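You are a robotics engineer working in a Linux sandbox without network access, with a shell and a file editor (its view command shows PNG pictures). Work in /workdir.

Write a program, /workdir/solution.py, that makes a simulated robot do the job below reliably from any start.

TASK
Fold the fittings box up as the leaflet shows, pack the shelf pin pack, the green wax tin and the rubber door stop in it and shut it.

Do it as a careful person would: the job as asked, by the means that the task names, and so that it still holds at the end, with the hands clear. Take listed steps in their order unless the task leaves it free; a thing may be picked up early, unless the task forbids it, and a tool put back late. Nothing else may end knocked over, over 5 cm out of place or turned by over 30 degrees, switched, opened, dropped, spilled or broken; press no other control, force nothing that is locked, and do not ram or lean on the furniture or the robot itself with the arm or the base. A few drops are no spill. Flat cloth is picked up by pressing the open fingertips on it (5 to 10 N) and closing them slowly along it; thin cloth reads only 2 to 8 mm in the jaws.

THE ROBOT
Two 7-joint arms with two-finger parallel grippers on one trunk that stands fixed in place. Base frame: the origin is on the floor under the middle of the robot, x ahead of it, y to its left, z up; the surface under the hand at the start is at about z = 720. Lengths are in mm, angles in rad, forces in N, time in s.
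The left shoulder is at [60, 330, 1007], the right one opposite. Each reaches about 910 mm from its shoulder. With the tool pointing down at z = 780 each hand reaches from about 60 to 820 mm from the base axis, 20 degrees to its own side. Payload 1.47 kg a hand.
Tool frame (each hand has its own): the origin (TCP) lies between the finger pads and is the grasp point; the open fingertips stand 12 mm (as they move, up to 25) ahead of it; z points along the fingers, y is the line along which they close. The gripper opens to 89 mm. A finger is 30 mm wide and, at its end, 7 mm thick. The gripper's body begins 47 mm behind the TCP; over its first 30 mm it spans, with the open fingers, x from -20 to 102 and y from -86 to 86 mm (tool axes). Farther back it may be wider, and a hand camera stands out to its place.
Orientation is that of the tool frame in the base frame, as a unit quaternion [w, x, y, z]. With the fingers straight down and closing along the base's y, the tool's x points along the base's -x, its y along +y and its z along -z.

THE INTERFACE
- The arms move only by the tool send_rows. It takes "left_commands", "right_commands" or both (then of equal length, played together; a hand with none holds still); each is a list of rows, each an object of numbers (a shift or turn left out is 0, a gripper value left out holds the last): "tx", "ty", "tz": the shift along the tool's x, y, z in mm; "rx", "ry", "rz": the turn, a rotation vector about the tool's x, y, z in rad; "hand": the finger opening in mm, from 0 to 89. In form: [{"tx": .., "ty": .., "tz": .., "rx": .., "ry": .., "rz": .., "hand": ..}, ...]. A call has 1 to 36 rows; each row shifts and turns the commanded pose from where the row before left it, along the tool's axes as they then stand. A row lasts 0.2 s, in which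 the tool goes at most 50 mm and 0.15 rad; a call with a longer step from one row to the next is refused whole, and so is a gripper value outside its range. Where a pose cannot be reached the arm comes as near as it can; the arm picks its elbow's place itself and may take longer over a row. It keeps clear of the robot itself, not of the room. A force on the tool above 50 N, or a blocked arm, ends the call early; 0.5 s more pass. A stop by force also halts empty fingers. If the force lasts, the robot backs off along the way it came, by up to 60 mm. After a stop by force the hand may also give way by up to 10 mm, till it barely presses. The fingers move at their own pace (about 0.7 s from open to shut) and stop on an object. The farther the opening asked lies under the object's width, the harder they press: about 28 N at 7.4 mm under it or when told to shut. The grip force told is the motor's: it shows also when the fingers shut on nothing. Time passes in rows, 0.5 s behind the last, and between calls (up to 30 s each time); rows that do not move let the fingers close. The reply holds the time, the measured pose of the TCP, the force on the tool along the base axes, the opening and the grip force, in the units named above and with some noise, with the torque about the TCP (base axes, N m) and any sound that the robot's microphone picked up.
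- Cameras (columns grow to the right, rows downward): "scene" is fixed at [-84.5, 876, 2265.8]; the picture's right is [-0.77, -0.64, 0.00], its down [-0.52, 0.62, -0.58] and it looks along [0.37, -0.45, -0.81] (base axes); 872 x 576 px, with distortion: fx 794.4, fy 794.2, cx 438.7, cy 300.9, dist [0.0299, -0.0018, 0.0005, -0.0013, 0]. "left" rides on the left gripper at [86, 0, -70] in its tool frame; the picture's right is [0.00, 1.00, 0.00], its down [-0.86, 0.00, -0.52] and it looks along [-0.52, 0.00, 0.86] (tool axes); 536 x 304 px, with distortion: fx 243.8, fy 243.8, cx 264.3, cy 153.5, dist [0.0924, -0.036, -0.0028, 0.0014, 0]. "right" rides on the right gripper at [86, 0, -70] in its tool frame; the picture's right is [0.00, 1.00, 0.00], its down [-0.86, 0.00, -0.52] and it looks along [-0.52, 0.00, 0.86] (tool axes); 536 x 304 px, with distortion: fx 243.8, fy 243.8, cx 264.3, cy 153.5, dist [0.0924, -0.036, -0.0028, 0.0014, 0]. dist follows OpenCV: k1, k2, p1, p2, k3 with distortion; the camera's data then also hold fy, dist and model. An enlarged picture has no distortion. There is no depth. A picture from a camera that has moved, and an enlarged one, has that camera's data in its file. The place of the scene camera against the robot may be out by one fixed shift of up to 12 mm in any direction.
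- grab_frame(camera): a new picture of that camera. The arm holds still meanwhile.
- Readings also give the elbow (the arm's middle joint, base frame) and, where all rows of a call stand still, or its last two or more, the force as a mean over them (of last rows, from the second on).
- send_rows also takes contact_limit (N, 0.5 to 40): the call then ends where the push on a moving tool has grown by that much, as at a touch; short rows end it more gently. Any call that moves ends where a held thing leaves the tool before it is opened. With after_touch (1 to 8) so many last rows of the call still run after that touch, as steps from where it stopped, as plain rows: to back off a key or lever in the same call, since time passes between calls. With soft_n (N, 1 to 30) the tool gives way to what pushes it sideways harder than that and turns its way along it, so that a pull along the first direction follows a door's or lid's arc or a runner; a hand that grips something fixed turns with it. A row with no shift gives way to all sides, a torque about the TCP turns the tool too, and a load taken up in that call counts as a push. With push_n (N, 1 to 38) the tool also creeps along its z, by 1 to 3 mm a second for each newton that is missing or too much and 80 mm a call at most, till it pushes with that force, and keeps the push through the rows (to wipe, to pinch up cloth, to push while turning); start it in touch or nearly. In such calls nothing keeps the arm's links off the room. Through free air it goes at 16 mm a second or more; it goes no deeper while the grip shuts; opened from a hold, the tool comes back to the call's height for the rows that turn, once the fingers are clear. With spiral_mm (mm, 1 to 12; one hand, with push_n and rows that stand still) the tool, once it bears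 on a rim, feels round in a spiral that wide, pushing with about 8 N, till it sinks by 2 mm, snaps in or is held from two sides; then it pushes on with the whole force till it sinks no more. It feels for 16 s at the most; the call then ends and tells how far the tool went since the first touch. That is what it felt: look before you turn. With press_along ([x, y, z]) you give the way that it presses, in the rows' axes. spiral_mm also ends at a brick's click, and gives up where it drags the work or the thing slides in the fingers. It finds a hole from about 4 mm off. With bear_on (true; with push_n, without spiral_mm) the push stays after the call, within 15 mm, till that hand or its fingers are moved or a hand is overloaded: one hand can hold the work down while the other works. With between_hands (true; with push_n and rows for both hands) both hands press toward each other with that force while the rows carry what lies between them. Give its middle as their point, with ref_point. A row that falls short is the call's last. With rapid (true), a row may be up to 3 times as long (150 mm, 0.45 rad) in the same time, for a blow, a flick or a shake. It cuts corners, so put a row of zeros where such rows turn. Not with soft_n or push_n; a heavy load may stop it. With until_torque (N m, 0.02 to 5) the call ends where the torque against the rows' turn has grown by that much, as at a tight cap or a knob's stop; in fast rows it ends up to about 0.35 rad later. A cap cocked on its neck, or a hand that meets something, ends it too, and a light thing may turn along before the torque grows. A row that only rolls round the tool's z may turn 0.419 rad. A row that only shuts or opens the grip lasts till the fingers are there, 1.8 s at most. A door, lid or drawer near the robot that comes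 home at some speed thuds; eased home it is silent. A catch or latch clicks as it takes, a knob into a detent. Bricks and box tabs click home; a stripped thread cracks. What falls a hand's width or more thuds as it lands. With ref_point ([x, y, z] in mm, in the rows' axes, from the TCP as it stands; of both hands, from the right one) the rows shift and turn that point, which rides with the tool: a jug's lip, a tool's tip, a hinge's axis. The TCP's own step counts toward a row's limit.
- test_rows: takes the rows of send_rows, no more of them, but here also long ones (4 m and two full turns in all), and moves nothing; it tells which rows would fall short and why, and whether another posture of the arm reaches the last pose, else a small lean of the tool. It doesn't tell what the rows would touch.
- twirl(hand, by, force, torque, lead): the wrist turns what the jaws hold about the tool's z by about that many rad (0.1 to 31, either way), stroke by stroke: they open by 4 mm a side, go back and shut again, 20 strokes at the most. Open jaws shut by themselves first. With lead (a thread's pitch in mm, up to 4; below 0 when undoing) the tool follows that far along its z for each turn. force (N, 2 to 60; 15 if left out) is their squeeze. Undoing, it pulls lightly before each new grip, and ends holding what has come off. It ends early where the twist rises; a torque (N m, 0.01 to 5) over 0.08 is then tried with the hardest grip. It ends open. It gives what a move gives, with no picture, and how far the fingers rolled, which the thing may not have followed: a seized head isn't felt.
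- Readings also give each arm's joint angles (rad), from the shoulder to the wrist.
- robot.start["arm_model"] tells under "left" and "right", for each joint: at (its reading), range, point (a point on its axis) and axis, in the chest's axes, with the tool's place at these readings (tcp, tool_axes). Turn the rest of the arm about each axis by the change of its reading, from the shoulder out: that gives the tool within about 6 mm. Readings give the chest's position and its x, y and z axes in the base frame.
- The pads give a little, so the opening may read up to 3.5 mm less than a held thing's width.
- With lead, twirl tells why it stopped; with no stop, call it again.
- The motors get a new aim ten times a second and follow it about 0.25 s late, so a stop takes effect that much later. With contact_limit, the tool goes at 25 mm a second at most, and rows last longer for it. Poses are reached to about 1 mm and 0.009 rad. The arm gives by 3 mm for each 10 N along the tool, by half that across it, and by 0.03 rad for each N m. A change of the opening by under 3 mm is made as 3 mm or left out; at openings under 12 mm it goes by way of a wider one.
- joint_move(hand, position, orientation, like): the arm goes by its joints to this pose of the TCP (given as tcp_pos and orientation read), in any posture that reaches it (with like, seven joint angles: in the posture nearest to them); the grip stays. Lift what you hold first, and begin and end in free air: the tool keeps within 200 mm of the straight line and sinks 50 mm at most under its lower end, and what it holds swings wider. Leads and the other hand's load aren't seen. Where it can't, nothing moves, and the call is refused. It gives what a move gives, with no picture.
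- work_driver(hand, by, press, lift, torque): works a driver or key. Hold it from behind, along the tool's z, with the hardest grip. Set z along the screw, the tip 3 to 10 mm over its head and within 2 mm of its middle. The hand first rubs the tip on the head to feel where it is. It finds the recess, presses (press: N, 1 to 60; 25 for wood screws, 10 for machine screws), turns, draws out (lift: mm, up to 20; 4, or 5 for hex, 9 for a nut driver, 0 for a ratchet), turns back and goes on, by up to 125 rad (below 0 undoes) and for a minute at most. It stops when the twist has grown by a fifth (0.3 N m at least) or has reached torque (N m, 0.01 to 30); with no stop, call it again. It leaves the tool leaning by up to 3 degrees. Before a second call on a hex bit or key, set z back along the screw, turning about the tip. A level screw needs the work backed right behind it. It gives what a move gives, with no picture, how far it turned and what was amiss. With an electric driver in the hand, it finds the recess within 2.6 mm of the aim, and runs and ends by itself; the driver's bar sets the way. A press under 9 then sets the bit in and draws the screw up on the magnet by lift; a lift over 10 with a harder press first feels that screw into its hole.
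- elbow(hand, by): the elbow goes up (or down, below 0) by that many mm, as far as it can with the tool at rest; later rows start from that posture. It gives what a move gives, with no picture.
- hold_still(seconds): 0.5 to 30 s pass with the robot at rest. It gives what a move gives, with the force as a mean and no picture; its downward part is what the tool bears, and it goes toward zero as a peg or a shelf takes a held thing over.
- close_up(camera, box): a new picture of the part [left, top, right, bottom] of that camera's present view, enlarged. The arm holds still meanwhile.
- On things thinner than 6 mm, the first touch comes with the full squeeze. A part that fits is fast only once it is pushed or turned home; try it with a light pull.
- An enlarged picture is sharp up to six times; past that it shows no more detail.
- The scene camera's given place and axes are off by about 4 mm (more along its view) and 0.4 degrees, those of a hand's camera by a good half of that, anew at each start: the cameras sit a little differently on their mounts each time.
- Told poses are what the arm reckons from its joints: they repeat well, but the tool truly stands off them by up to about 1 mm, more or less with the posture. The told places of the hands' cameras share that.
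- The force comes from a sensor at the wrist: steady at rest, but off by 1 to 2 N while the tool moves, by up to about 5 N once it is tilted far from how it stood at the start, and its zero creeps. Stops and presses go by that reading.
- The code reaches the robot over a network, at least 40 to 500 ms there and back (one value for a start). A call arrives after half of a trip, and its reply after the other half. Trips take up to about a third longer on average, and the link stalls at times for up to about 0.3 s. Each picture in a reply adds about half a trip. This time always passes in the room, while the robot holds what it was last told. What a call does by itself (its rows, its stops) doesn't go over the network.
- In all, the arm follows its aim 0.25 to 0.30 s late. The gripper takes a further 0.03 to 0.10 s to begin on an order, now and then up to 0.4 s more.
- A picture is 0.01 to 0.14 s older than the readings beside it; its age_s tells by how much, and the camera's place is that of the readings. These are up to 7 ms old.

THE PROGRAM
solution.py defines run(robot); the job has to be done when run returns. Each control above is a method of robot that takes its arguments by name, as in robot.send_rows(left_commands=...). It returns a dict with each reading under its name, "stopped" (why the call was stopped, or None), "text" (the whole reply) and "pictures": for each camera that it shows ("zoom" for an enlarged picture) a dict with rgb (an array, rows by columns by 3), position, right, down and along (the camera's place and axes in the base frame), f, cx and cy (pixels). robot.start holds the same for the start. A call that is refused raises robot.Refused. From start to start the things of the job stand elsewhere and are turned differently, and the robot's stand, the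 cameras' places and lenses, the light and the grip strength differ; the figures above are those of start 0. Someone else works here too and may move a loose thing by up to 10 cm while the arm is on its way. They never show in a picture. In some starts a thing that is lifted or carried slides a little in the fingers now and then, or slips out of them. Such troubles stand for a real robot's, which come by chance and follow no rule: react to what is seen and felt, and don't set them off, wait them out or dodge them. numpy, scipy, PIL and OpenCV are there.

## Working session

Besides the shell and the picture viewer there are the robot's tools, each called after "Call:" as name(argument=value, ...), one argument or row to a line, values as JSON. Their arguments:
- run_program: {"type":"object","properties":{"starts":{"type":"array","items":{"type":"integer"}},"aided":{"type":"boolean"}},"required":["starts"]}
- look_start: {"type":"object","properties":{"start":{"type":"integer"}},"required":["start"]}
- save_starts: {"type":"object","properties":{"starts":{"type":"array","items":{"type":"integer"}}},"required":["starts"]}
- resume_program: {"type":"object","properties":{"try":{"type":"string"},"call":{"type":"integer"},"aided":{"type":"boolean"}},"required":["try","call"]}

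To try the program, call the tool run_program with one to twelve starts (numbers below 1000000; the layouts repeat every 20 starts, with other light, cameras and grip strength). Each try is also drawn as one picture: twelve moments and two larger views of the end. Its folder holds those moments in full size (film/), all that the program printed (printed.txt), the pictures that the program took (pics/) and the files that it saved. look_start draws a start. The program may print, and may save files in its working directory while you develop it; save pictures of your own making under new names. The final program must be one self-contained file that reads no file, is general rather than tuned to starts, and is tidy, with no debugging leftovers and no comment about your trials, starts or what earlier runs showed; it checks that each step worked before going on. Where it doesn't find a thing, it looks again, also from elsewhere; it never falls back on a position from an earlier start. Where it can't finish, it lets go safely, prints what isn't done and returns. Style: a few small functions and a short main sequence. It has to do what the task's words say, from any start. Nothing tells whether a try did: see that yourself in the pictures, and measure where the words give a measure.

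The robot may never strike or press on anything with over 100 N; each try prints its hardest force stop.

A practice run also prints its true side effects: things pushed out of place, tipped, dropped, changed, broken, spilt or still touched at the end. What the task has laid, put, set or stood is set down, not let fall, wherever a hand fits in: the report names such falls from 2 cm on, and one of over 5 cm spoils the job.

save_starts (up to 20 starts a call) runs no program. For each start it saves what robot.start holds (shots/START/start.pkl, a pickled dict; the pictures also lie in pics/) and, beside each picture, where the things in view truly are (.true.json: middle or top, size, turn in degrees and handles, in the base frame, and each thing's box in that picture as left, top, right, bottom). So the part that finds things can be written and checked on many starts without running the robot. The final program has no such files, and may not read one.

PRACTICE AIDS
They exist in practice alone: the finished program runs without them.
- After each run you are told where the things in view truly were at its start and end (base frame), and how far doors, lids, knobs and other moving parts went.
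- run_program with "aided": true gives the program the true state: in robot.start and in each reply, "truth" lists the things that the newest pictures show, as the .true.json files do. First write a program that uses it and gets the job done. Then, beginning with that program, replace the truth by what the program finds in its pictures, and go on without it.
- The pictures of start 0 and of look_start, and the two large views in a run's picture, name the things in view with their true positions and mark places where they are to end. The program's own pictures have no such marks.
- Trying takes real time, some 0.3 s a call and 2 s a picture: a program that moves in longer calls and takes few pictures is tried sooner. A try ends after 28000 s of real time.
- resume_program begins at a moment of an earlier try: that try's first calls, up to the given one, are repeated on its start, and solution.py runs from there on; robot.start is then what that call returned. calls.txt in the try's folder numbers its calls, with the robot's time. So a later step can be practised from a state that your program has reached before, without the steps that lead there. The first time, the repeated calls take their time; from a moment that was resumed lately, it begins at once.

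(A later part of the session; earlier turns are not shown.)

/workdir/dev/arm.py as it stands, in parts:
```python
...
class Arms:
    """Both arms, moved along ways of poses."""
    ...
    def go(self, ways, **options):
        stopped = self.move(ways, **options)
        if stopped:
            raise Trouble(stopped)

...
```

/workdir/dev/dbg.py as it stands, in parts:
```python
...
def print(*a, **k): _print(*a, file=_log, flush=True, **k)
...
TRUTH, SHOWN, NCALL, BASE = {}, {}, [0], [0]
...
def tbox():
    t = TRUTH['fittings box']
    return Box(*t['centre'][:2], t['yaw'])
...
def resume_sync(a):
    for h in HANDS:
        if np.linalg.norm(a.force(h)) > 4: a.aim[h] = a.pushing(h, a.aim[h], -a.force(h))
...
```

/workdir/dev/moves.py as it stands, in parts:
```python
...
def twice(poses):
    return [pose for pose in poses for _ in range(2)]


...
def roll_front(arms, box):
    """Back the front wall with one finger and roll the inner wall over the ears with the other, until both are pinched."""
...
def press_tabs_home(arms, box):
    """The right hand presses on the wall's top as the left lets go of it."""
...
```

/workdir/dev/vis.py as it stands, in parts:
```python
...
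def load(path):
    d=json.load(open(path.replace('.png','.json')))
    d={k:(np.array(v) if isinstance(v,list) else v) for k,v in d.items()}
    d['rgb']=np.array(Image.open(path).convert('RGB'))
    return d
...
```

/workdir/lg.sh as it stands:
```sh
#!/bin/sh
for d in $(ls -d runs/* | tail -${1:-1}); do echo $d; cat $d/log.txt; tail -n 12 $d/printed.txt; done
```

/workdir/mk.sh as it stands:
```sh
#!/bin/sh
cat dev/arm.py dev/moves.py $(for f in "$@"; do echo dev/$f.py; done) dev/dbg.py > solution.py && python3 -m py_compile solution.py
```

Call:
run_program(
  starts=[7,8,4,12,1,3,17,14],
  aided=true,
)

```text
start 7: the program ran to its end; ended at 33 s after 17 calls; force stops 0; side effects: none; picture: runs/064_start7/film.png
truly, at the start (base frame, mm): fittings box middle [529.0, -193.0, 721.0], turned -154.0 degrees; shelf pin pack middle [536.0, 47.0, 733.0], turned -108.0 degrees; fittings box inside top [530.0, -195.0, 723.0], turned -154.0 degrees; green wax tin middle [590.0, 141.0, 732.0], turned -83.0 degrees; rubber door stop middle [423.0, -34.0, 735.0], turned 11.0 degrees; watch cushion middle [593.0, 220.0, 737.0], turned -90.0 degrees; ring pad middle [673.0, 220.0, 735.0], turned -90.0 degrees; short divider middle [565.0, 290.0, 753.0], turned 0.0 degrees; short divider middle [565.0, 320.0, 753.0], turned 0.0 degrees; watch cushion middle [513.0, 220.0, 737.0], turned -90.0 degrees; short divider middle [565.0, 350.0, 753.0], turned 0.0 degrees; fittings box right back ear middle [461.0, -336.0, 721.0], turned to 0.0 degrees (shut 90.0, open 0.0); fittings box right side middle [418.0, -248.0, 721.0], turned to 0.0 degrees (shut 90.0, open 0.0); long divider middle [565.0, 380.0, 753.0], turned 0.0 degrees; fittings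 box right lid wing middle [513.0, -420.0, 721.0], turned to 0.0 degrees (shut 90.0, open 0.0); fittings box back wall middle [573.0, -283.0, 721.0], turned to -0.0 degrees (shut 90.0, open 0.0)
truly, at the end (base frame, mm): fittings box middle [529.0, -193.0, 721.0], turned -154.0 degrees; shelf pin pack middle [536.0, 47.0, 733.0], turned -108.0 degrees; fittings box inside top [530.0, -195.0, 723.0], turned -154.0 degrees; green wax tin middle [590.0, 141.0, 732.0], turned -83.0 degrees; rubber door stop middle [423.0, -34.0, 735.0], turned 11.0 degrees; short divider middle [565.0, 290.0, 753.0], turned 0.0 degrees; watch cushion middle [593.0, 220.0, 737.0], turned -90.0 degrees; short divider middle [565.0, 320.0, 753.0], turned 0.0 degrees; short divider middle [565.0, 350.0, 753.0], turned 0.0 degrees; long divider middle [565.0, 380.0, 753.0], turned 0.0 degrees; fittings box right side middle [418.0, -248.0, 721.0], turned to 0.0 degrees (shut 90.0, open 0.0); ring pad middle [673.0, 220.0, 735.0], turned -90.0 degrees; fittings box back wall middle [573.0, -283.0, 721.0], turned to -0.0 degrees (shut 90.0, open 0.0); long divider middle [565.0, 410.0, 753.0], turned 0.0 degrees; fittings box right back ear middle [461.0, -336.0, 721.0], turned to 0.0 degrees (shut 90.0, open 0.0); fittings box front wall middle [486.0, -104.0, 721.0], turned to 0.0 degrees (shut 90.0, open 0.0)
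truly, parts that move: fittings box right back ear turns from 90 (shut) to 0 (open) degrees: 0 at the start, 0 to 0 on the way, 0 at the end; fittings box right side turns from 90 (shut) to 0 (open) degrees: 0 at the start, 0 to 0 on the way, 0 at the end; fittings box right lid wing turns from 90 (shut) to 0 (open) degrees: 0 at the start, 0 to 0 on the way, 0 at the end; fittings box back wall turns from 90 (shut) to 0 (open) degrees: -0 at the start, -0 to -0 on the way, -0 at the end; fittings box inner wall turns from 90 (shut) to 0 (open) degrees: 0 at the start, 0 to 0 on the way, 0 at the end; fittings box left back ear turns from 90 (shut) to 0 (open) degrees: 0 at the start, 0 to 0 on the way, 0 at the end; fittings box front wall turns from 90 (shut) to 0 (open) degrees: 0 at the start, 0 to 0 on the way, 0 at the end

start 8: the program ran to its end; ended at 30 s after 16 calls; force stops 0; side effects: none; picture: runs/064_start8/film.png
truly, at the start (base frame, mm): fittings box middle [563.0, -130.0, 722.0], turned -172.0 degrees; shelf pin pack middle [653.0, 256.0, 733.0], turned 158.0 degrees; fittings box inside top [564.0, -132.0, 723.0], turned -172.0 degrees; green wax tin middle [443.0, 236.0, 732.0], turned -152.0 degrees; rubber door stop middle [737.0, 77.0, 735.0], turned -144.0 degrees; fittings box right side middle [441.0, -148.0, 722.0], turned to -0.0 degrees (shut 90.0, open 0.0); fittings box right back ear middle [455.0, -245.0, 722.0], turned to 0.0 degrees (shut 90.0, open 0.0); fittings box right front ear middle [426.0, -47.0, 722.0], turned to -0.0 degrees (shut 90.0, open 0.0); fittings box back wall middle [578.0, -228.0, 722.0], turned to -0.1 degrees (shut 90.0, open 0.0); fittings box front wall middle [549.0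, -32.0, 722.0], turned to -0.0 degrees (shut 90.0, open 0.0); fittings box wall top middle [546.0, -6.0, 722.0], turned to 0.0 degrees (shut 90.0, open 0.0); fittings box right lid wing middle [479.0, -341.0, 721.0], turned to 0.0 degrees (shut 90.0, open 0.0); fittings box inner wall middle [542.0, 19.0, 722.0], turned to 0.0 degrees (shut 90.0, open 0.0); fittings box lid middle [591.0, -321.0, 721.0], turned to 0.1 degrees (shut 90.0, open 0.0); fittings box left side middle [686.0, -112.0, 722.0], turned to -0.0 degrees (shut 90.0, open 0.0); watch cushion middle [433.0, 420.0, 737.0], turned -90.0 degrees
truly, at the end (base frame, mm): fittings box middle [563.0, -130.0, 722.0], turned -172.0 degrees; shelf pin pack middle [653.0, 256.0, 733.0], turned 158.0 degrees; fittings box inside top [564.0, -132.0, 723.0], turned -172.0 degrees; green wax tin middle [443.0, 236.0, 732.0], turned -152.0 degrees; rubber door stop middle [737.0, 77.0, 735.0], turned -144.0 degrees; fittings box inner wall middle [542.0, 19.0, 722.0], turned to 0.0 degrees (shut 90.0, open 0.0); watch cushion middle [433.0, 420.0, 737.0], turned -90.0 degrees; fittings box back wall middle [578.0, -228.0, 722.0], turned to -0.1 degrees (shut 90.0, open 0.0); fittings box right side middle [441.0, -148.0, 722.0], turned to -0.0 degrees (shut 90.0, open 0.0); fittings box right back ear middle [455.0, -245.0, 722.0], turned to 0.0 degrees (shut 90.0, open 0.0); watch cushion middle [513.0, 420.0, 737.0], turned -90.0 degrees; fittings box wall top middle [546.0, -6.0, 722.0], turned to 0.0 degrees (shut 90.0, open 0.0); fittings box front wall middle [549.0, -32.0, 722.0], turned to -0.0 degrees (shut 90.0, open 0.0); fittings box right front ear middle [426.0, -47.0, 722.0], turned to -0.0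 degrees (shut 90.0, open 0.0); fittings box lid middle [591.0, -321.0, 721.0], turned to 0.1 degrees (shut 90.0, open 0.0); watch cushion middle [593.0, 420.0, 737.0], turned -90.0 degrees
truly, parts that move: fittings box right side turns from 90 (shut) to 0 (open) degrees: -0 at the start, -0 to -0 on the way, -0 at the end; fittings box right back ear turns from 90 (shut) to 0 (open) degrees: 0 at the start, 0 to 0 on the way, 0 at the end; fittings box right front ear turns from 90 (shut) to 0 (open) degrees: -0 at the start, -0 to -0 on the way, -0 at the end; fittings box back wall turns from 90 (shut) to 0 (open) degrees: -0.1 at the start, -0.1 to -0.1 on the way, -0.1 at the end; fittings box front wall turns from 90 (shut) to 0 (open) degrees: -0 at the start, -0 to -0 on the way, -0 at the end; fittings box wall top turns from 90 (shut) to 0 (open) degrees: 0 at the start, 0 to 0 on the way, 0 at the end; fittings box right lid wing turns from 90 (shut) to 0 (open) degrees: 0 at the start, 0 to 0 on the way, 0 at the end; fittings box inner wall turns from 90 (shut) to 0 (open) degrees: 0 at the start, 0 to 0 on the way, 0 at the end

start 4: the program ran to its end; ended at 32 s after 17 calls; force stops 0; side effects: none; picture: runs/064_start4/film.png
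truly, at the start (base frame, mm): fittings box middle [555.0, -185.0, 722.0], turned 179.0 degrees; shelf pin pack middle [597.0, 177.0, 733.0], turned 134.0 degrees; fittings box inside top [555.0, -187.0, 723.0], turned 179.0 degrees; green wax tin middle [422.0, 172.0, 732.0], turned -60.0 degrees; rubber door stop middle [457.0, 62.0, 735.0], turned 137.0 degrees; watch cushion middle [513.0, 320.0, 737.0], turned -90.0 degrees; watch cushion middle [433.0, 320.0, 737.0], turned -90.0 degrees; watch cushion middle [593.0, 320.0, 737.0], turned -90.0 degrees; short divider middle [565.0, 390.0, 753.0], turned 0.0 degrees; fittings box right side middle [431.0, -183.0, 722.0], turned to -0.0 degrees (shut 90.0, open 0.0); fittings box right back ear middle [430.0, -282.0, 722.0], turned to 0.0 degrees (shut 90.0, open 0.0); short divider middle [565.0, 420.0, 753.0], turned 0.0 degrees; ring pad middle [673.0, 320.0, 735.0], turned -90.0 degrees; fittings box inner wall middle [558.0, -35.0, 722.0], turned to 0.0 degrees (shut 90.0, open 0.0); short divider middle [565.0, 450.0, 753.0], turned 0.0 degrees; fittings box right lid wing middle [438.0, -379.0, 721.0], turned to 0.0 degrees (shut 90.0, open 0.0)
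truly, at the end (base frame, mm): fittings box middle [555.0, -185.0, 722.0], turned 179.0 degrees; shelf pin pack middle [597.0, 177.0, 733.0], turned 134.0 degrees; fittings box inside top [555.0, -187.0, 723.0], turned 179.0 degrees; green wax tin middle [422.0, 172.0, 732.0], turned -60.0 degrees; rubber door stop middle [457.0, 62.0, 735.0], turned 137.0 degrees; watch cushion middle [433.0, 320.0, 737.0], turned -90.0 degrees; watch cushion middle [513.0, 320.0, 737.0], turned -90.0 degrees; watch cushion middle [593.0, 320.0, 737.0], turned -90.0 degrees; short divider middle [565.0, 390.0, 753.0], turned 0.0 degrees; fittings box back wall middle [554.0, -284.0, 722.0], turned to -0.1 degrees (shut 90.0, open 0.0); fittings box right back ear middle [430.0, -282.0, 722.0], turned to 0.0 degrees (shut 90.0, open 0.0); fittings box right side middle [431.0, -183.0, 722.0], turned to -0.0 degrees (shut 90.0, open 0.0); short divider middle [565.0, 420.0, 753.0], turned 0.0 degrees; ring pad middle [673.0, 320.0, 735.0], turned -90.0 degrees; fittings box lid middle [552.0, -378.0, 721.0], turned to 0.1 degrees (shut 90.0, open 0.0); fittings box right lid wing middle [438.0, -379.0, 721.0], turned to 0.0 degrees (shut 90.0, open 0.0)
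truly, parts that move: fittings box right side turns from 90 (shut) to 0 (open) degrees: -0 at the start, -0 to -0 on the way, -0 at the end; fittings box right back ear turns from 90 (shut) to 0 (open) degrees: 0 at the start, 0 to 0 on the way, 0 at the end; fittings box inner wall turns from 90 (shut) to 0 (open) degrees: 0 at the start, 0 to 0 on the way, 0 at the end; fittings box right lid wing turns from 90 (shut) to 0 (open) degrees: 0 at the start, 0 to 0 on the way, 0 at the end; fittings box wall top turns from 90 (shut) to 0 (open) degrees: 0 at the start, 0 to 0 on the way, 0 at the end; fittings box back wall turns from 90 (shut) to 0 (open) degrees: -0.1 at the start, -0.1 to -0.1 on the way, -0.1 at the end; fittings box left side turns from 90 (shut) to 0 (open) degrees: -0 at the start, -0 to -0 on the way, -0 at the end; fittings box left back ear turns from 90 (shut) to 0 (open) degrees: 0 at the start, 0 to 0 on the way, 0 at the end

start 12: the program ran to its end; ended at 32 s after 17 calls; force stops 0; side effects: none; picture: runs/064_start12/film.png
truly, at the start (base frame, mm): fittings box middle [550.0, -233.0, 721.0], turned 177.0 degrees; shelf pin pack middle [697.0, 147.0, 733.0], turned -16.0 degrees; fittings box inside top [550.0, -235.0, 723.0], turned 177.0 degrees; green wax tin middle [442.0, 46.0, 732.0], turned -117.0 degrees; rubber door stop middle [620.0, 56.0, 735.0], turned 173.0 degrees; fittings box right side middle [426.0, -227.0, 721.0], turned to 0.0 degrees (shut 90.0, open 0.0); watch cushion middle [433.0, 220.0, 737.0], turned -90.0 degrees; fittings box right front ear middle [432.0, -125.0, 721.0], turned to -0.0 degrees (shut 90.0, open 0.0); watch cushion middle [513.0, 220.0, 737.0], turned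 -90.0 degrees; fittings box right back ear middle [421.0, -325.0, 721.0], turned to 0.0 degrees (shut 90.0, open 0.0); fittings box front wall middle [555.0, -134.0, 721.0], turned to -0.0 degrees (shut 90.0, open 0.0); watch cushion middle [593.0, 220.0, 737.0], turned -90.0 degrees; fittings box wall top middle [557.0, -108.0, 721.0], turned to -0.0 degrees (shut 90.0, open 0.0); short divider middle [565.0, 290.0, 753.0], turned 0.0 degrees; fittings box inner wall middle [558.0, -83.0, 721.0], turned to 0.0 degrees (shut 90.0, open 0.0); fittings box back wall middle [545.0, -333.0, 721.0], turned to -0.0 degrees (shut 90.0, open 0.0)
truly, at the end (base frame, mm): fittings box middle [550.0, -233.0, 721.0], turned 177.0 degrees; shelf pin pack middle [697.0, 147.0, 733.0], turned -16.0 degrees; fittings box inside top [550.0, -235.0, 723.0], turned 177.0 degrees; green wax tin middle [442.0, 46.0, 732.0], turned -117.0 degrees; rubber door stop middle [620.0, 56.0, 735.0], turned 173.0 degrees; watch cushion middle [433.0, 220.0, 737.0], turned -90.0 degrees; watch cushion middle [513.0, 220.0, 737.0], turned -90.0 degrees; short divider middle [565.0, 290.0, 753.0], turned 0.0 degrees; watch cushion middle [593.0, 220.0, 737.0], turned -90.0 degrees; short divider middle [565.0, 320.0, 753.0], turned 0.0 degrees; short divider middle [565.0, 350.0, 753.0], turned 0.0 degrees; long divider middle [565.0, 380.0, 753.0], turned 0.0 degrees; fittings box back wall middle [545.0, -333.0, 721.0], turned to -0.0 degrees (shut 90.0, open 0.0); fittings box right side middle [426.0, -227.0, 721.0], turned to 0.0 degrees (shut 90.0, open 0.0); fittings box right back ear middle [421.0, -325.0, 721.0], turned to 0.0 degrees (shut 90.0, open 0.0); ring pad middle [673.0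, 220.0, 735.0], turned -90.0 degrees
truly, parts that move: fittings box right side turns from 90 (shut) to 0 (open) degrees: 0 at the start, 0 to 0 on the way, 0 at the end; fittings box right front ear turns from 90 (shut) to 0 (open) degrees: -0 at the start, -0 to -0 on the way, -0 at the end; fittings box right back ear turns from 90 (shut) to 0 (open) degrees: 0 at the start, 0 to 0 on the way, 0 at the end; fittings box front wall turns from 90 (shut) to 0 (open) degrees: -0 at the start, -0 to -0 on the way, -0 at the end; fittings box wall top turns from 90 (shut) to 0 (open) degrees: -0 at the start, -0 to -0 on the way, -0 at the end; fittings box inner wall turns from 90 (shut) to 0 (open) degrees: 0 at the start, 0 to 0 on the way, 0 at the end; fittings box back wall turns from 90 (shut) to 0 (open) degrees: -0 at the start, -0 to -0 on the way, -0 at the end; fittings box left side turns from 90 (shut) to 0 (open) degrees: 0 at the start, 0 to 0 on the way, 0 at the end

start 1: the program ran to its end; ended at 33 s after 16 calls; force stops 0; side effects: none; picture: runs/064_start1/film.png
truly, at the start (base frame, mm): fittings box middle [538.0, -135.0, 722.0], turned -157.0 degrees; shelf pin pack middle [634.0, 244.0, 733.0], turned 9.0 degrees; fittings box inside top [539.0, -136.0, 723.0], turned -157.0 degrees; green wax tin middle [458.0, 93.0, 732.0], turned -17.0 degrees; rubber door stop middle [559.0, 119.0, 735.0], turned -4.0 degrees; fittings box right side middle [424.0, -184.0, 722.0], turned to -0.0 degrees (shut 90.0, open 0.0); fittings box inner wall middle [478.0, 3.0, 722.0], turned to 0.0 degrees (shut 90.0, open 0.0); watch cushion middle [433.0, 370.0, 737.0], turned -90.0 degrees; fittings box right front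 ear middle [384.0, -91.0, 722.0], turned to -0.0 degrees (shut 90.0, open 0.0); fittings box right back ear middle [464.0, -275.0, 722.0], turned to 0.0 degrees (shut 90.0, open 0.0); watch cushion middle [513.0, 370.0, 737.0], turned -90.0 degrees; fittings box wall top middle [488.0, -20.0, 722.0], turned to 0.0 degrees (shut 90.0, open 0.0); fittings box front wall middle [498.0, -44.0, 722.0], turned to -0.0 degrees (shut 90.0, open 0.0); fittings box back wall middle [577.0, -226.0, 722.0], turned to -0.1 degrees (shut 90.0, open 0.0); watch cushion middle [593.0, 370.0, 737.0], turned -90.0 degrees; fittings box left front ear middle [611.0, 8.0, 722.0], turned to -0.0 degrees (shut 90.0, open 0.0)
truly, at the end (base frame, mm): fittings box middle [538.0, -135.0, 722.0], turned -157.0 degrees; shelf pin pack middle [634.0, 244.0, 733.0], turned 9.0 degrees; fittings box inside top [539.0, -136.0, 723.0], turned -157.0 degrees; green wax tin middle [458.0, 93.0, 732.0], turned -17.0 degrees; rubber door stop middle [559.0, 119.0, 735.0], turned -4.0 degrees; watch cushion middle [433.0, 370.0, 737.0], turned -90.0 degrees; watch cushion middle [513.0, 370.0, 737.0], turned -90.0 degrees; fittings box inner wall middle [478.0, 3.0, 722.0], turned to 0.0 degrees (shut 90.0, open 0.0); watch cushion middle [593.0, 370.0, 737.0], turned -90.0 degrees; fittings box right side middle [424.0, -184.0, 722.0], turned to -0.0 degrees (shut 90.0, open 0.0); fittings box back wall middle [577.0, -226.0, 722.0], turned to -0.1 degrees (shut 90.0, open 0.0); fittings box right back ear middle [464.0, -275.0, 722.0], turned to 0.0 degrees (shut 90.0, open 0.0); fittings box wall top middle [488.0, -20.0, 722.0], turned to 0.0 degrees (shut 90.0, open 0.0); fittings box front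 wall middle [498.0, -44.0, 722.0], turned to -0.0 degrees (shut 90.0, open 0.0); short divider middle [565.0, 440.0, 753.0], turned 0.0 degrees; fittings box right front ear middle [384.0, -91.0, 722.0], turned to -0.0 degrees (shut 90.0, open 0.0)
truly, parts that move: fittings box right side turns from 90 (shut) to 0 (open) degrees: -0 at the start, -0 to -0 on the way, -0 at the end; fittings box inner wall turns from 90 (shut) to 0 (open) degrees: 0 at the start, 0 to 0 on the way, 0 at the end; fittings box right front ear turns from 90 (shut) to 0 (open) degrees: -0 at the start, -0 to -0 on the way, -0 at the end; fittings box right back ear turns from 90 (shut) to 0 (open) degrees: 0 at the start, 0 to 0 on the way, 0 at the end; fittings box wall top turns from 90 (shut) to 0 (open) degrees: 0 at the start, 0 to 0 on the way, 0 at the end; fittings box front wall turns from 90 (shut) to 0 (open) degrees: -0 at the start, -0 to -0 on the way, -0 at the end; fittings box back wall turns from 90 (shut) to 0 (open) degrees: -0.1 at the start, -0.1 to -0.1 on the way, -0.1 at the end; fittings box left front ear turns from 90 (shut) to 0 (open) degrees: -0 at the start, -0 to -0 on the way, -0 at the end

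start 3: the program ran to its end; ended at 32 s after 19 calls; force stops 0; side effects: none; picture: runs/064_start3/film.png
truly, at the start (base frame, mm): fittings box middle [575.0, -118.0, 721.0], turned 167.0 degrees; shelf pin pack middle [508.0, 137.0, 733.0], turned 55.0 degrees; fittings box inside top [575.0, -120.0, 723.0], turned 167.0 degrees; green wax tin middle [618.0, 196.0, 732.0], turned 175.0 degrees; rubber door stop middle [671.0, 111.0, 735.0], turned 129.0 degrees; watch cushion middle [513.0, 320.0, 737.0], turned -90.0 degrees; watch cushion middle [433.0, 320.0, 737.0], turned -90.0 degrees; watch cushion middle [593.0, 320.0, 737.0], turned -90.0 degrees; short divider middle [565.0, 390.0, 753.0], turned 0.0 degrees; short divider middle [565.0, 420.0, 753.0], turned 0.0 degrees; fittings box right back ear middle [433.0, -187.0, 721.0], turned to 0.0 degrees (shut 90.0, open 0.0); ring pad middle [673.0, 320.0, 735.0], turned -90.0 degrees; fittings box right lid wing middle [421.0, -284.0, 721.0], turned to 0.0 degrees (shut 90.0, open 0.0); fittings box right front ear middle [476.0, 9.0, 721.0], turned to -0.0 degrees (shut 90.0, open 0.0); short divider middle [565.0, 450.0, 753.0], turned 0.0 degrees; fittings box right side middle [454.0, -91.0, 721.0], turned to 0.0 degrees (shut 90.0, open 0.0)
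truly, at the end (base frame, mm): fittings box middle [575.0, -118.0, 721.0], turned 167.0 degrees; shelf pin pack middle [508.0, 137.0, 733.0], turned 55.0 degrees; fittings box inside top [575.0, -120.0, 723.0], turned 167.0 degrees; green wax tin middle [618.0, 196.0, 732.0], turned 175.0 degrees; rubber door stop middle [671.0, 111.0, 735.0], turned 129.0 degrees; watch cushion middle [433.0, 320.0, 737.0], turned -90.0 degrees; watch cushion middle [513.0, 320.0, 737.0], turned -90.0 degrees; watch cushion middle [593.0, 320.0, 737.0], turned -90.0 degrees; short divider middle [565.0, 390.0, 753.0], turned 0.0 degrees; fittings box right front ear middle [476.0, 9.0, 721.0], turned to -0.0 degrees (shut 90.0, open 0.0); fittings box back wall middle [553.0, -215.0, 721.0], turned to -0.0 degrees (shut 90.0, open 0.0); fittings box right back ear middle [433.0, -187.0, 721.0], turned to 0.0 degrees (shut 90.0, open 0.0); fittings box right side middle [454.0, -91.0, 721.0], turned to 0.0 degrees (shut 90.0, open 0.0); short divider middle [565.0, 420.0, 753.0], turned 0.0 degrees; fittings box inner wall middle [608.0, 29.0, 721.0], turned to 0.0 degrees (shut 90.0, open 0.0); fittings box lid middle [533.0, -306.0, 721.0], turned to 0.0 degrees (shut 90.0, open 0.0)
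truly, parts that move: fittings box right back ear turns from 90 (shut) to 0 (open) degrees: 0 at the start, 0 to 0 on the way, 0 at the end; fittings box right lid wing turns from 90 (shut) to 0 (open) degrees: 0 at the start, 0 to 0 on the way, 0 at the end; fittings box right front ear turns from 90 (shut) to 0 (open) degrees: -0 at the start, -0 to -0 on the way, -0 at the end; fittings box right side turns from 90 (shut) to 0 (open) degrees: 0 at the start, 0 to 0 on the way, 0 at the end; fittings box inner wall turns from 90 (shut) to 0 (open) degrees: 0 at the start, 0 to 0 on the way, 0 at the end; fittings box wall top turns from 90 (shut) to 0 (open) degrees: -0 at the start, -0 to -0 on the way, -0 at the end; fittings box back wall turns from 90 (shut) to 0 (open) degrees: -0 at the start, -0 to -0 on the way, -0 at the end; fittings box front wall turns from 90 (shut) to 0 (open) degrees: -0 at the start, -0 to -0 on the way, -0 at the end

start 17: the program ran to its end; ended at 28 s after 16 calls; force stops 0; side effects: none; picture: runs/064_start17/film.png
truly, at the start (base frame, mm): fittings box middle [563.0, -133.0, 721.0], turned -167.0 degrees; shelf pin pack middle [563.0, 199.0, 733.0], turned -165.0 degrees; fittings box inside top [564.0, -135.0, 723.0], turned -167.0 degrees; green wax tin middle [697.0, 119.0, 732.0], turned -55.0 degrees; rubber door stop middle [479.0, 114.0, 735.0], turned 163.0 degrees; watch cushion middle [433.0, 270.0, 737.0], turned -90.0 degrees; watch cushion middle [513.0, 270.0, 737.0], turned -90.0 degrees; fittings box right side middle [442.0, -160.0, 721.0], turned to 0.0 degrees (shut 90.0, open 0.0); fittings box right front ear middle [420.0, -61.0, 721.0], turned to -0.0 degrees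 (shut 90.0, open 0.0); fittings box right back ear middle [464.0, -256.0, 721.0], turned to 0.0 degrees (shut 90.0, open 0.0); short divider middle [565.0, 340.0, 753.0], turned 0.0 degrees; watch cushion middle [593.0, 270.0, 737.0], turned -90.0 degrees; fittings box front wall middle [541.0, -36.0, 721.0], turned to -0.0 degrees (shut 90.0, open 0.0); fittings box wall top middle [536.0, -11.0, 721.0], turned to -0.0 degrees (shut 90.0, open 0.0); fittings box back wall middle [585.0, -230.0, 721.0], turned to -0.0 degrees (shut 90.0, open 0.0); short divider middle [565.0, 370.0, 753.0], turned 0.0 degrees
truly, at the end (base frame, mm): fittings box middle [563.0, -133.0, 721.0], turned -167.0 degrees; shelf pin pack middle [563.0, 199.0, 733.0], turned -165.0 degrees; fittings box inside top [564.0, -135.0, 723.0], turned -167.0 degrees; green wax tin middle [697.0, 119.0, 732.0], turned -55.0 degrees; rubber door stop middle [479.0, 114.0, 735.0], turned 163.0 degrees; watch cushion middle [433.0, 270.0, 737.0], turned -90.0 degrees; watch cushion middle [513.0, 270.0, 737.0], turned -90.0 degrees; watch cushion middle [593.0, 270.0, 737.0], turned -90.0 degrees; short divider middle [565.0, 340.0, 753.0], turned 0.0 degrees; short divider middle [565.0, 370.0, 753.0], turned 0.0 degrees; short divider middle [565.0, 400.0, 753.0], turned 0.0 degrees; fittings box inner wall middle [530.0, 14.0, 721.0], turned to 0.0 degrees (shut 90.0, open 0.0); fittings box right side middle [442.0, -160.0, 721.0], turned to 0.0 degrees (shut 90.0, open 0.0); fittings box back wall middle [585.0, -230.0, 721.0], turned to -0.0 degrees (shut 90.0, open 0.0); fittings box right back ear middle [464.0, -256.0, 721.0], turned to 0.0 degrees (shut 90.0, open 0.0); ring pad middle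 [673.0, 270.0, 735.0], turned -90.0 degrees
truly, parts that move: fittings box right side turns from 90 (shut) to 0 (open) degrees: 0 at the start, 0 to 0 on the way, 0 at the end; fittings box right front ear turns from 90 (shut) to 0 (open) degrees: -0 at the start, -0 to -0 on the way, -0 at the end; fittings box right back ear turns from 90 (shut) to 0 (open) degrees: 0 at the start, 0 to 0 on the way, 0 at the end; fittings box front wall turns from 90 (shut) to 0 (open) degrees: -0 at the start, -0 to -0 on the way, -0 at the end; fittings box wall top turns from 90 (shut) to 0 (open) degrees: -0 at the start, -0 to -0 on the way, -0 at the end; fittings box back wall turns from 90 (shut) to 0 (open) degrees: -0 at the start, -0 to -0 on the way, -0 at the end; fittings box inner wall turns from 90 (shut) to 0 (open) degrees: 0 at the start, 0 to 0 on the way, 0 at the end; fittings box left back ear turns from 90 (shut) to 0 (open) degrees: 0 at the start, 0 to 0 on the way, 0 at the end

start 14: the program ran to its end; ended at 35 s after 16 calls; force stops 0; side effects: none; picture: runs/064_start14/film.png
truly, at the start (base frame, mm): fittings box middle [567.0, -125.0, 721.0], turned 167.0 degrees; shelf pin pack middle [667.0, 194.0, 733.0], turned 146.0 degrees; fittings box inside top [567.0, -126.0, 723.0], turned 167.0 degrees; green wax tin middle [421.0, 196.0, 732.0], turned -36.0 degrees; rubber door stop middle [545.0, 135.0, 735.0], turned 40.0 degrees; fittings box right back ear middle [424.0, -192.0, 721.0], turned to 0.0 degrees (shut 90.0, open 0.0); fittings box right side middle [446.0, -96.0, 721.0], turned to 0.0 degrees (shut 90.0, open 0.0); fittings box back wall middle [544.0, -221.0, 721.0], turned to -0.0 degrees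 (shut 90.0, open 0.0); fittings box right lid wing middle [411.0, -289.0, 721.0], turned to 0.0 degrees (shut 90.0, open 0.0); fittings box right front ear middle [470.0, 3.0, 721.0], turned to -0.0 degrees (shut 90.0, open 0.0); fittings box lid middle [522.0, -313.0, 721.0], turned to 0.0 degrees (shut 90.0, open 0.0); watch cushion middle [433.0, 320.0, 737.0], turned -90.0 degrees; watch cushion middle [513.0, 320.0, 737.0], turned -90.0 degrees; fittings box front wall middle [590.0, -28.0, 721.0], turned to -0.0 degrees (shut 90.0, open 0.0); fittings box wall top middle [596.0, -3.0, 721.0], turned to -0.0 degrees (shut 90.0, open 0.0); short divider middle [565.0, 390.0, 753.0], turned 0.0 degrees
truly, at the end (base frame, mm): fittings box middle [567.0, -125.0, 721.0], turned 167.0 degrees; shelf pin pack middle [667.0, 194.0, 733.0], turned 146.0 degrees; fittings box inside top [567.0, -126.0, 723.0], turned 167.0 degrees; green wax tin middle [421.0, 196.0, 732.0], turned -36.0 degrees; rubber door stop middle [545.0, 135.0, 735.0], turned 40.0 degrees; watch cushion middle [433.0, 320.0, 737.0], turned -90.0 degrees; watch cushion middle [513.0, 320.0, 737.0], turned -90.0 degrees; watch cushion middle [593.0, 320.0, 737.0], turned -90.0 degrees; short divider middle [565.0, 390.0, 753.0], turned 0.0 degrees; fittings box right front ear middle [470.0, 3.0, 721.0], turned to -0.0 degrees (shut 90.0, open 0.0); fittings box back wall middle [544.0, -221.0, 721.0], turned to -0.0 degrees (shut 90.0, open 0.0); fittings box right back ear middle [424.0, -192.0, 721.0], turned to 0.0 degrees (shut 90.0, open 0.0); fittings box right side middle [446.0, -96.0, 721.0], turned to 0.0 degrees (shut 90.0, open 0.0); short divider middle [565.0, 420.0, 753.0],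 turned 0.0 degrees; fittings box inner wall middle [602.0, 22.0, 721.0], turned to 0.0 degrees (shut 90.0, open 0.0); fittings box lid middle [522.0, -313.0, 721.0], turned to 0.0 degrees (shut 90.0, open 0.0)
truly, parts that move: fittings box right back ear turns from 90 (shut) to 0 (open) degrees: 0 at the start, 0 to 0 on the way, 0 at the end; fittings box right side turns from 90 (shut) to 0 (open) degrees: 0 at the start, 0 to 0 on the way, 0 at the end; fittings box back wall turns from 90 (shut) to 0 (open) degrees: -0 at the start, -0 to -0 on the way, -0 at the end; fittings box right lid wing turns from 90 (shut) to 0 (open) degrees: 0 at the start, 0 to 0 on the way, 0 at the end; fittings box right front ear turns from 90 (shut) to 0 (open) degrees: -0 at the start, -0 to -0 on the way, -0 at the end; fittings box lid turns from 90 (shut) to 0 (open) degrees: 0 at the start, 0 to 0 on the way, 0 at the end; fittings box front wall turns from 90 (shut) to 0 (open) degrees: -0 at the start, -0 to -0 on the way, -0 at the end; fittings box wall top turns from 90 (shut) to 0 (open) degrees: -0 at the start, -0 to -0 on the way, -0 at the end
```

```bash
cd /workdir && for d in runs/064*; do echo $d; grep -v "^\[" $d/log.txt | cut -c1-120; done; python3 -c "
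import json;t=json.load(open('runs/064_start7/truth_005.json'));print(t['fittings box'],t['fittings box inside'])"; ls runs/064_start7/pics
```

```text
runs/064_start1
   fit 0.73 err [ 1. -3.] 0.8 
   fit 0.77 err [ 1. -3.] 0.8 
   >> right hand out of reach, approached as far as the arm can: row 26 (row 26: the arm is stretched; short by 5.0 mm a
the right hand cannot reach [ 612. -184. 1044.]
   fit 0.78 err [-2.6 -1.4] 0.7 
   fit 0.73 err [ 0.4 -3. ] 0.8 
runs/064_start12
   fit 0.84 err [1. 7.] -0.2 
   fit 0.87 err [0.6 6.4] -0.1 
   fit 0.88 err [-1.  -4.6] -0.0 
   fit 0.79 err [-2.  -4.4] -0.0 
   fit 0.80 err [0.6 6.4] -0.1 
runs/064_start14
   fit 0.78 err [3.2 4.2] -0.5 
   fit 0.83 err [3. 4.] -0.5 
   >> right hand out of reach, approached as far as the arm can: row 26 (row 26: joint 3 at its end (1 is at the shoulde
the right hand cannot reach [ 611. -169. 1044.]
   fit 0.77 err [-5.6 -2. ] -0.6 
   fit 0.79 err [3.  4.4] -0.5 
runs/064_start17
   fit 0.76 err [-0.6 -0.4] -0.3 
   fit 0.88 err [-1.  -0.8] -0.3 
   >> right hand out of reach, approached as far as the arm can: row 24 (row 24: the arm is stretched; short by 2.0 mm a
the right hand cannot reach [ 626. -182. 1044.]
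   fit 0.81 err [ 0.  -2.6] -0.3 
   fit 0.79 err [-0.6 -0.4] -0.3 
runs/064_start3
   fit 0.80 err [ 2.  -0.4] 0.3 
   fit 0.87 err [ 1.6 -0.4] 0.4 
   fit 0.87 err [2. 0.] 0.4 
   >> right hand out of reach, approached as far as the arm can: row 25 (row 25: the arm is stretched; short by 4.0 mm a
the right hand cannot reach [ 618. -167. 1044.]
   fit 0.78 err [ 1.  -0.4] 0.3 
   fit 0.81 err [2. 0.] 0.3 
runs/064_start4
   fit 0.81 err [ 0.  -0.4] -0.2 
   fit 0.87 err [-0.6 -0.4] -0.1 
   fit 0.88 err [-2.4  0. ] -0.0 
   fit 0.80 err [-3.   0.4] 0.1 
   fit 0.80 err [ 0.  -0.6] -0.1 
runs/064_start7
   fit 0.71 err [0.  5.4] 0.2 
   fit 0.74 err [0.4 5. ] 0.1 
   fit 0.80 err [ 1.6 -2. ] 0.1 
   fit 0.76 err [ 1.4 -2. ] 0.2 
   fit 0.69 err [0.6 4.4] 0.2 
runs/064_start8
   fit 0.77 err [ 0.6 -1. ] 0.7 
   fit 0.87 err [ 0.6 -1. ] 0.7 
   >> right hand out of reach, approached as far as the arm can: row 25 (row 25: the arm is stretched; short by 4.0 mm a
the right hand cannot reach [ 624. -180. 1044.]
   fit 0.80 err [-3.6  0.6] 0.8 
   fit 0.80 err [ 1.  -0.6] 0.7 
{'name': 'fittings box', 'centre': [529.0, -193.0, 721.0], 'size': [203.0, 153.0, 3.0], 'yaw': -154.0, 'tilt': 0, 'foot_top_z': [720.0, 723.0]} {'name': 'fittings box inside', 'top': [530.0, -195.0, 723.0], 'size': [176.0, 116.0], 'yaw': -154.0}
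000_left.json
000_left.png
000_right.json
000_right.png
000_scene.json
000_scene.png
007_right.json
007_right.png
010_right.json
010_right.png
015_right.json
015_right.png
018_right.json
018_right.png
022_right.json
022_right.png
```

```bash
cd /workdir && cat > dev/e.py <<'EOF'

Y0 = -71

def run(robot):
    arms = Arms(robot); resume_sync(arms); BASE[0] = 223
    arms.aim['left'] = replace(arms.aim['left'], gap=0); arms.aim['right'] = replace(arms.aim['right'], gap=0)
    box = tbox()
    edge = partial(outer_tip, arms, box)
    y = Y0
    arms.go({'left': twice([edge(y, 60, 20, 0, 3), edge(y, 59, 0, 0, 3)])}, pace=3, spin=0.06)
    for z, down in ((53, 12), (50, 20), (48, 28), (48, 34), (48, 34)):
        arms.go({'left': twice([edge(y, z, 0, 0, 1, down)])}, pace=3)
    arms.go({'left': [edge(y, 53, 0), edge(y - 2, 62, 0), edge(-90, 80, 0), edge(-125, 80, 25, 85)]}, pace=8)
    roll_front(arms, box)
    press_tabs_home(arms, box)
EOF
./mk.sh e; sed -n 220,226p runs/063_start7/calls.txt | cut -c1-150
```

```text
220 502.1 s send_rows
221 504.5 s send_rows
222 506.4 s send_rows
223 512.9 s send_rows
224 516.3 s send_rows
225 521.1 s send_rows
226 524.7 s send_rows
```

Call:
resume_program(
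  try="063_start7",
  call=223,
  aided=true,
)

```text
start 7: the program ran to its end; ended at 574 s after 22 calls; force stops 0; side effects: none; picture: runs/065_start7/film.png
truly, at the start (base frame, mm): fittings box middle [529.0, -193.0, 721.0], turned -154.0 degrees; shelf pin pack middle [536.0, 47.0, 733.0], turned -108.0 degrees; fittings box inside top [530.0, -195.0, 723.0], turned -154.0 degrees; green wax tin middle [590.0, 141.0, 732.0], turned -83.0 degrees; rubber door stop middle [423.0, -34.0, 735.0], turned 11.0 degrees; watch cushion middle [593.0, 220.0, 737.0], turned -90.0 degrees; ring pad middle [673.0, 220.0, 735.0], turned -90.0 degrees; short divider middle [565.0, 290.0, 753.0], turned 0.0 degrees; short divider middle [565.0, 320.0, 753.0], turned 0.0 degrees; watch cushion middle [513.0, 220.0, 737.0], turned -90.0 degrees; short divider middle [565.0, 350.0, 753.0], turned 0.0 degrees; fittings box right back ear middle [461.0, -336.0, 721.0], turned to 0.0 degrees (shut 90.0, open 0.0); fittings box right side middle [418.0, -248.0, 721.0], turned to 0.0 degrees (shut 90.0, open 0.0); long divider middle [565.0, 380.0, 753.0], turned 0.0 degrees; fittings box right lid wing middle [513.0, -420.0, 721.0], turned to 0.0 degrees (shut 90.0, open 0.0); fittings box back wall middle [573.0, -283.0, 721.0], turned to -0.0 degrees (shut 90.0, open 0.0)
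truly, at the end (base frame, mm): fittings box middle [542.0, -182.0, 722.0], turned -177.0 degrees; shelf pin pack middle [453.0, 134.0, 733.0], turned -90.0 degrees; fittings box inside top [542.0, -184.0, 723.0], turned -177.0 degrees; green wax tin middle [590.0, 141.0, 732.0], turned -83.0 degrees; rubber door stop middle [671.0, 129.0, 735.0], turned -8.0 degrees; fittings box wall top middle [538.0, -109.0, 767.0], turned to 90.1 degrees (shut 90.0, open 0.0); fittings box inner wall middle [538.0, -112.0, 744.0], turned to 89.0 degrees (shut 90.0, open 0.0); fittings box front wall middle [537.0, -105.0, 744.0], turned to 89.4 degrees (shut 90.0, open 0.0); fittings box left front ear middle [610.0, -104.0, 744.0], turned to 89.6 degrees (shut 90.0, open 0.0); fittings box right side middle [441.0, -188.0, 744.0], turned to 91.3 degrees (shut 90.0, open 0.0); fittings box left side middle [643.0, -176.0, 744.0], turned to 90.7 degrees (shut 90.0, open 0.0); fittings box left back ear middle [622.0, -251.0, 744.0], turned to 89.7 degrees (shut 90.0, open 0.0); fittings box back wall middle [548.0, -281.0, 722.0], turned to -0.0 degrees (shut 90.0, open 0.0); box leaflet middle [840.0, -105.0, 846.0], turned -84.0 degrees; fittings box lid middle [554.0, -375.0, 721.0], turned to 0.0 degrees (shut 90.0, open 0.0); fittings box right lid wing middle [440.0, -385.0, 722.0], turned to 0.1 degrees (shut 90.0, open 0.0)
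truly, parts that move: fittings box right back ear turns from 90 (shut) to 0 (open) degrees: 0 at the start, -78.9 to 168.5 on the way, 89.9 at the end; fittings box right side turns from 90 (shut) to 0 (open) degrees: 0 at the start, 0 to 161.2 on the way, 91.3 at the end; fittings box right lid wing turns from 90 (shut) to 0 (open) degrees: 0 at the start, 0 to 0.1 on the way, 0.1 at the end; fittings box back wall turns from 90 (shut) to 0 (open) degrees: -0 at the start, -0.3 to 0.1 on the way, -0 at the end; fittings box inner wall turns from 90 (shut) to 0 (open) degrees: 0 at the start, 0 to 116.8 on the way, 89 at the end; fittings box lid turns from 90 (shut) to 0 (open) degrees: -0 at the start, -0 to 0.1 on the way, 0 at the end; fittings box lid flap turns from 90 (shut) to 0 (open) degrees: 0 at the start, 0 to 0 on the way, 0 at the end; fittings box right front ear turns from 90 (shut) to 0 (open) degrees: 0 at the start, -78.9 to 168 on the way, 89.6 at the end
```

```bash
cd /workdir && ./lg.sh | grep -v "travel:\|stand_by" | cut -c1-200
```

```text
runs/065_start7
[224]  L(-25,-71,60.6) F(2,-5,4) R(-2,43,3.6) F(-0,2,31)  front_wall=91 inner_wall=44 Lback_ear=90 Lfront_ear=90 Lside=91 Rback_ear=90 Rfront_ear=90 Rside=91 wall_top=10 box=(539,-182,721,183,0) pack=
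[225]  L(-25,-68,56.1) F(0,1,14) R(-2,43,3.6) F(-1,2,31)  inner_wall=63 wall_top=14 
[226]  L(-25,-67,54.0) F(1,1,22) R(-2,43,3.6) F(-1,2,30)  inner_wall=72 wall_top=17 
[227]  L(-25,-70,47.7) F(1,-0,27) R(-1,43,3.6) F(-1,2,30)  front_wall=82 inner_wall=60 wall_top=70 
[228]  L(-25,-70,47.0) F(-1,1,29) R(-1,43,3.7) F(-1,2,30)  inner_wall=52 Lfront_ear=89 Rfront_ear=89 wall_top=74 
[229]  L(-25,-70,47.0) F(-1,2,28) R(-1,43,3.7) F(-1,2,30)  inner_wall=51 wall_top=74 
[230]  L(-26,-88,96.8) F(0,-1,0) w84.8 R(-2,43,3.6) F(-0,2,31)  front_wall=51 inner_wall=38 wall_top=40 
[231] roll_front:454 L(-25,-96,63.4) F(-0,-0,0) w84.8 R(-2,43,3.6) F(-0,2,31)   
[232] roll_front:455 L(-25,-49,50.8) F(1,-5,0) w86.0 R(-2,43,3.6) F(-0,2,31)  front_wall=83 
[233] roll_front:456 L(-24,-61,23.9) F(1,-5,4) w34.0 R(-2,43,3.6) F(-0,2,31)  front_wall=90 inner_wall=62 Lfront_ear=90 Rfront_ear=90 wall_top=68 
[234] roll_front:458 L(-25,-73,22.1) F(4,-1,4) w9.2 R(-2,43,3.6) F(-1,1,31)  inner_wall=117 wall_top=63 
[235] release:287<press_tabs_home:463 L(-25,-73,22.3) F(2,-0,4) w9.2 R(-0,43,113.5) F(-1,0,0)  box=(541,-182,722,183,0) 
[238] hold:280<press_tabs_home:464 L(-24,-73,22.3) F(1,0,3) w9.2 R(75,-74,61.0) F(-0,0,0)   
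[239] hold:281<press_tabs_home:464 R(76,-73,50.7) F(2,0,11)   
[240] press:273<hold:282 R(75,-73,50.0) F(2,1,27)  inner_wall=110 wall_top=70 
[241] press:273<hold:282 L(-24,-74,20.8) F(-2,2,2) w9.6 R(75,-73,49.5) F(0,-0,29)  front_wall=90 inner_wall=104 wall_top=76 
[242] press_tabs_home:466 L(-22,-74,18.1) F(1,-0,-0) w29.5 R(76,-72,48.1) F(0,1,28)  front_wall=90 inner_wall=93 wall_top=86 
   >> heard: click, click
[243] press:273<press_tabs_home:467 R(76,-72,47.9) F(1,1,34)  inner_wall=90 wall_top=90 
[244] press_tabs_home:468 L(-22,-74,107.6) F(0,-0,-1) w29.5 R(76,-72,47.8) F(1,1,34)   
[245] release:287<press_tabs_home:469 R(76,-72,114.8) F(0,-0,-0)  front_wall=89 
```

```bash
cd /workdir && sed -i 's/^Y0 = .*/Y0 = -67/' dev/e.py && ./mk.sh e
```

```text
(no output)
```

Call:
resume_program(
  try="063_start7",
  call=223,
  aided=true,
)

```text
start 7: the program ran to its end; ended at 576 s after 25 calls; force stops 0; side effects: none; picture: runs/066_start7/film.png
truly, at the start (base frame, mm): fittings box middle [529.0, -193.0, 721.0], turned -154.0 degrees; shelf pin pack middle [536.0, 47.0, 733.0], turned -108.0 degrees; fittings box inside top [530.0, -195.0, 723.0], turned -154.0 degrees; green wax tin middle [590.0, 141.0, 732.0], turned -83.0 degrees; rubber door stop middle [423.0, -34.0, 735.0], turned 11.0 degrees; watch cushion middle [593.0, 220.0, 737.0], turned -90.0 degrees; ring pad middle [673.0, 220.0, 735.0], turned -90.0 degrees; short divider middle [565.0, 290.0, 753.0], turned 0.0 degrees; short divider middle [565.0, 320.0, 753.0], turned 0.0 degrees; watch cushion middle [513.0, 220.0, 737.0], turned -90.0 degrees; short divider middle [565.0, 350.0, 753.0], turned 0.0 degrees; fittings box right back ear middle [461.0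, -336.0, 721.0], turned to 0.0 degrees (shut 90.0, open 0.0); fittings box right side middle [418.0, -248.0, 721.0], turned to 0.0 degrees (shut 90.0, open 0.0); long divider middle [565.0, 380.0, 753.0], turned 0.0 degrees; fittings box right lid wing middle [513.0, -420.0, 721.0], turned to 0.0 degrees (shut 90.0, open 0.0); fittings box back wall middle [573.0, -283.0, 721.0], turned to -0.0 degrees (shut 90.0, open 0.0)
truly, at the end (base frame, mm): fittings box middle [542.0, -185.0, 722.0], turned -177.0 degrees; fittings box inside top [542.0, -186.0, 723.0], turned -177.0 degrees; green wax tin middle [590.0, 141.0, 732.0], turned -83.0 degrees; rubber door stop middle [671.0, 129.0, 735.0], turned -8.0 degrees; fittings box inner wall middle [538.0, -104.0, 766.0], turned to 73.0 degrees (shut 90.0, open 0.0); fittings box wall top middle [536.0, -82.0, 761.0], turned to 48.8 degrees (shut 90.0, open 0.0); fittings box right front ear middle [466.0, -116.0, 743.0], turned to 89.3 degrees (shut 90.0, open 0.0); fittings box front wall middle [537.0, -94.0, 740.0], turned to 52.5 degrees (shut 90.0, open 0.0); fittings box left front ear middle [610.0, -107.0, 743.0], turned to 89.0 degrees (shut 90.0, open 0.0); fittings box right side middle [442.0, -191.0, 744.0], turned to 91.7 degrees (shut 90.0, open 0.0); fittings box left side middle [643.0, -179.0, 744.0], turned to 91.3 degrees (shut 90.0, open 0.0); fittings box right back ear middle [471.0, -262.0, 743.0], turned to 89.8 degrees (shut 90.0, open 0.0); fittings box left back ear middle [622.0, -254.0, 743.0], turned to 89.6 degrees (shut 90.0, open 0.0); fittings box back wall middle [548.0, -284.0, 721.0], turned to -0.0 degrees (shut 90.0, open 0.0); box leaflet middle [840.0, -105.0, 846.0], turned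 -84.0 degrees; fittings box lid middle [554.0, -378.0, 721.0], turned to -0.0 degrees (shut 90.0, open 0.0)
truly, parts that move: fittings box right back ear turns from 90 (shut) to 0 (open) degrees: 0 at the start, 0 to 89.9 on the way, 89.8 at the end; fittings box right side turns from 90 (shut) to 0 (open) degrees: 0 at the start, 0 to 91.7 on the way, 91.7 at the end; fittings box right lid wing turns from 90 (shut) to 0 (open) degrees: 0 at the start, 0 to 0.1 on the way, 0.1 at the end; fittings box back wall turns from 90 (shut) to 0 (open) degrees: -0 at the start, -0.7 to -0 on the way, -0 at the end; fittings box inner wall turns from 90 (shut) to 0 (open) degrees: 39.9 at the start, 39.9 to 131.4 on the way, 73 at the end; fittings box wall top turns from 90 (shut) to 0 (open) degrees: 8 at the start, 5.3 to 87.7 on the way, 48.8 at the end; fittings box front wall turns from 90 (shut) to 0 (open) degrees: 79.4 at the start, 50.9 to 90.7 on the way, 52.5 at the end; fittings box left back ear turns from 90 (shut) to 0 (open) degrees: 89.7 at the start, 89.6 to 89.7 on the way, 89.6 at the end
```

```bash
cd /workdir && ./lg.sh | grep -v "travel:\|stand_by" | cut -c1-160
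```

```text
runs/066_start7
[224]  L(-25,-67,61.1) F(1,-4,4) R(-2,43,3.6) F(-1,2,31)  front_wall=91 inner_wall=49 Lback_ear=90 Lfront_ear=90 Lside=91 Rback_ear=90 Rfront_ear=90 Rside=91 wa
[225]  L(-26,-65,55.1) F(-0,1,13) R(-2,43,3.6) F(-1,2,31)  inner_wall=70 Lfront_ear=90 wall_top=16 
[226]  L(-26,-65,52.1) F(-0,1,20) R(-2,43,3.6) F(-1,2,31)  front_wall=90 inner_wall=86 Rfront_ear=90 wall_top=17 
[227]  L(-25,-67,45.5) F(-0,1,22) R(-1,43,3.6) F(-1,2,30)  front_wall=81 inner_wall=114 wall_top=16 
[228]  L(-25,-66,45.0) F(0,1,26) R(-1,43,3.6) F(-1,2,30)   
[229]  L(-25,-66,44.9) F(-0,2,25) R(-1,43,3.6) F(-1,2,30)  front_wall=82 inner_wall=116 
[230]  L(-25,-88,96.9) F(0,-1,0) w84.5 R(-2,43,3.6) F(-0,2,31)  front_wall=51 inner_wall=65 Lfront_ear=89 wall_top=5 
[231] roll_front:454 L(-25,-96,64.0) F(-0,-1,1) w84.5 R(-2,43,3.6) F(-1,2,31)   
[232] roll_front:455 L(-25,-49,50.7) F(1,-6,1) w85.6 R(-2,43,3.6) F(-1,2,31)  front_wall=84 
[233] roll_front:456 L(-25,-61,24.8) F(1,-6,5) w34.0 R(-2,43,3.6) F(-0,2,31)  front_wall=90 inner_wall=116 Lfront_ear=90 wall_top=12 
[234] roll_front:458 L(-25,-65,21.1) F(0,-1,0) w28.1 R(-1,43,4.6) F(1,1,4)  front_wall=88 inner_wall=131 wall_top=11 STOP stopped in row 7 (left hand): the held
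[235] roll_front:458 R(-1,43,3.5) F(4,6,34)   
[236] roll_front:458 L(-25,-64,21.1) F(2,-3,3) w28.3 R(-1,43,3.6) F(4,6,33)   
[237] roll_front:458 L(-24,-70,21.5) F(3,1,3) w13.9 R(-1,43,3.7) F(2,4,33)  front_wall=91 wall_top=35 
[238] release:287<press_tabs_home:463 L(-25,-71,21.5) F(2,-1,3) w13.2 R(-1,43,114.5) F(-1,0,0)  inner_wall=129 wall_top=39 box=(541,-181,722,183,0) 
[241] hold:280<press_tabs_home:464 L(-25,-74,20.1) F(1,-1,3) w9.2 R(75,-73,60.5) F(-0,0,0)  inner_wall=122 wall_top=57 
[242] hold:281<press_tabs_home:464 R(75,-73,51.2) F(1,1,12)  wall_top=58 
[243] press:273<hold:282 R(75,-73,50.9) F(3,1,29)  inner_wall=120 wall_top=59 
[244] press:273<hold:282 R(75,-73,50.9) F(2,0,29)   
[245] press_tabs_home:466 L(-22,-73,18.2) F(0,-0,-0) w30.0 R(75,-72,48.5) F(-0,0,25)  front_wall=90 inner_wall=79 wall_top=84 
[246] press:273<press_tabs_home:467 R(75,-73,48.2) F(1,-1,35)  front_wall=88 inner_wall=76 wall_top=87 
[247] press_tabs_home:468 L(-22,-73,108.6) F(0,-0,-1) w30.0 R(75,-73,48.1) F(1,-1,35)  inner_wall=75 
[248] release:287<press_tabs_home:469 R(76,-76,114.5) F(0,0,-0)  front_wall=52 inner_wall=73 Lfront_ear=89 wall_top=49 box=(542,-185,722,183,0) 
```

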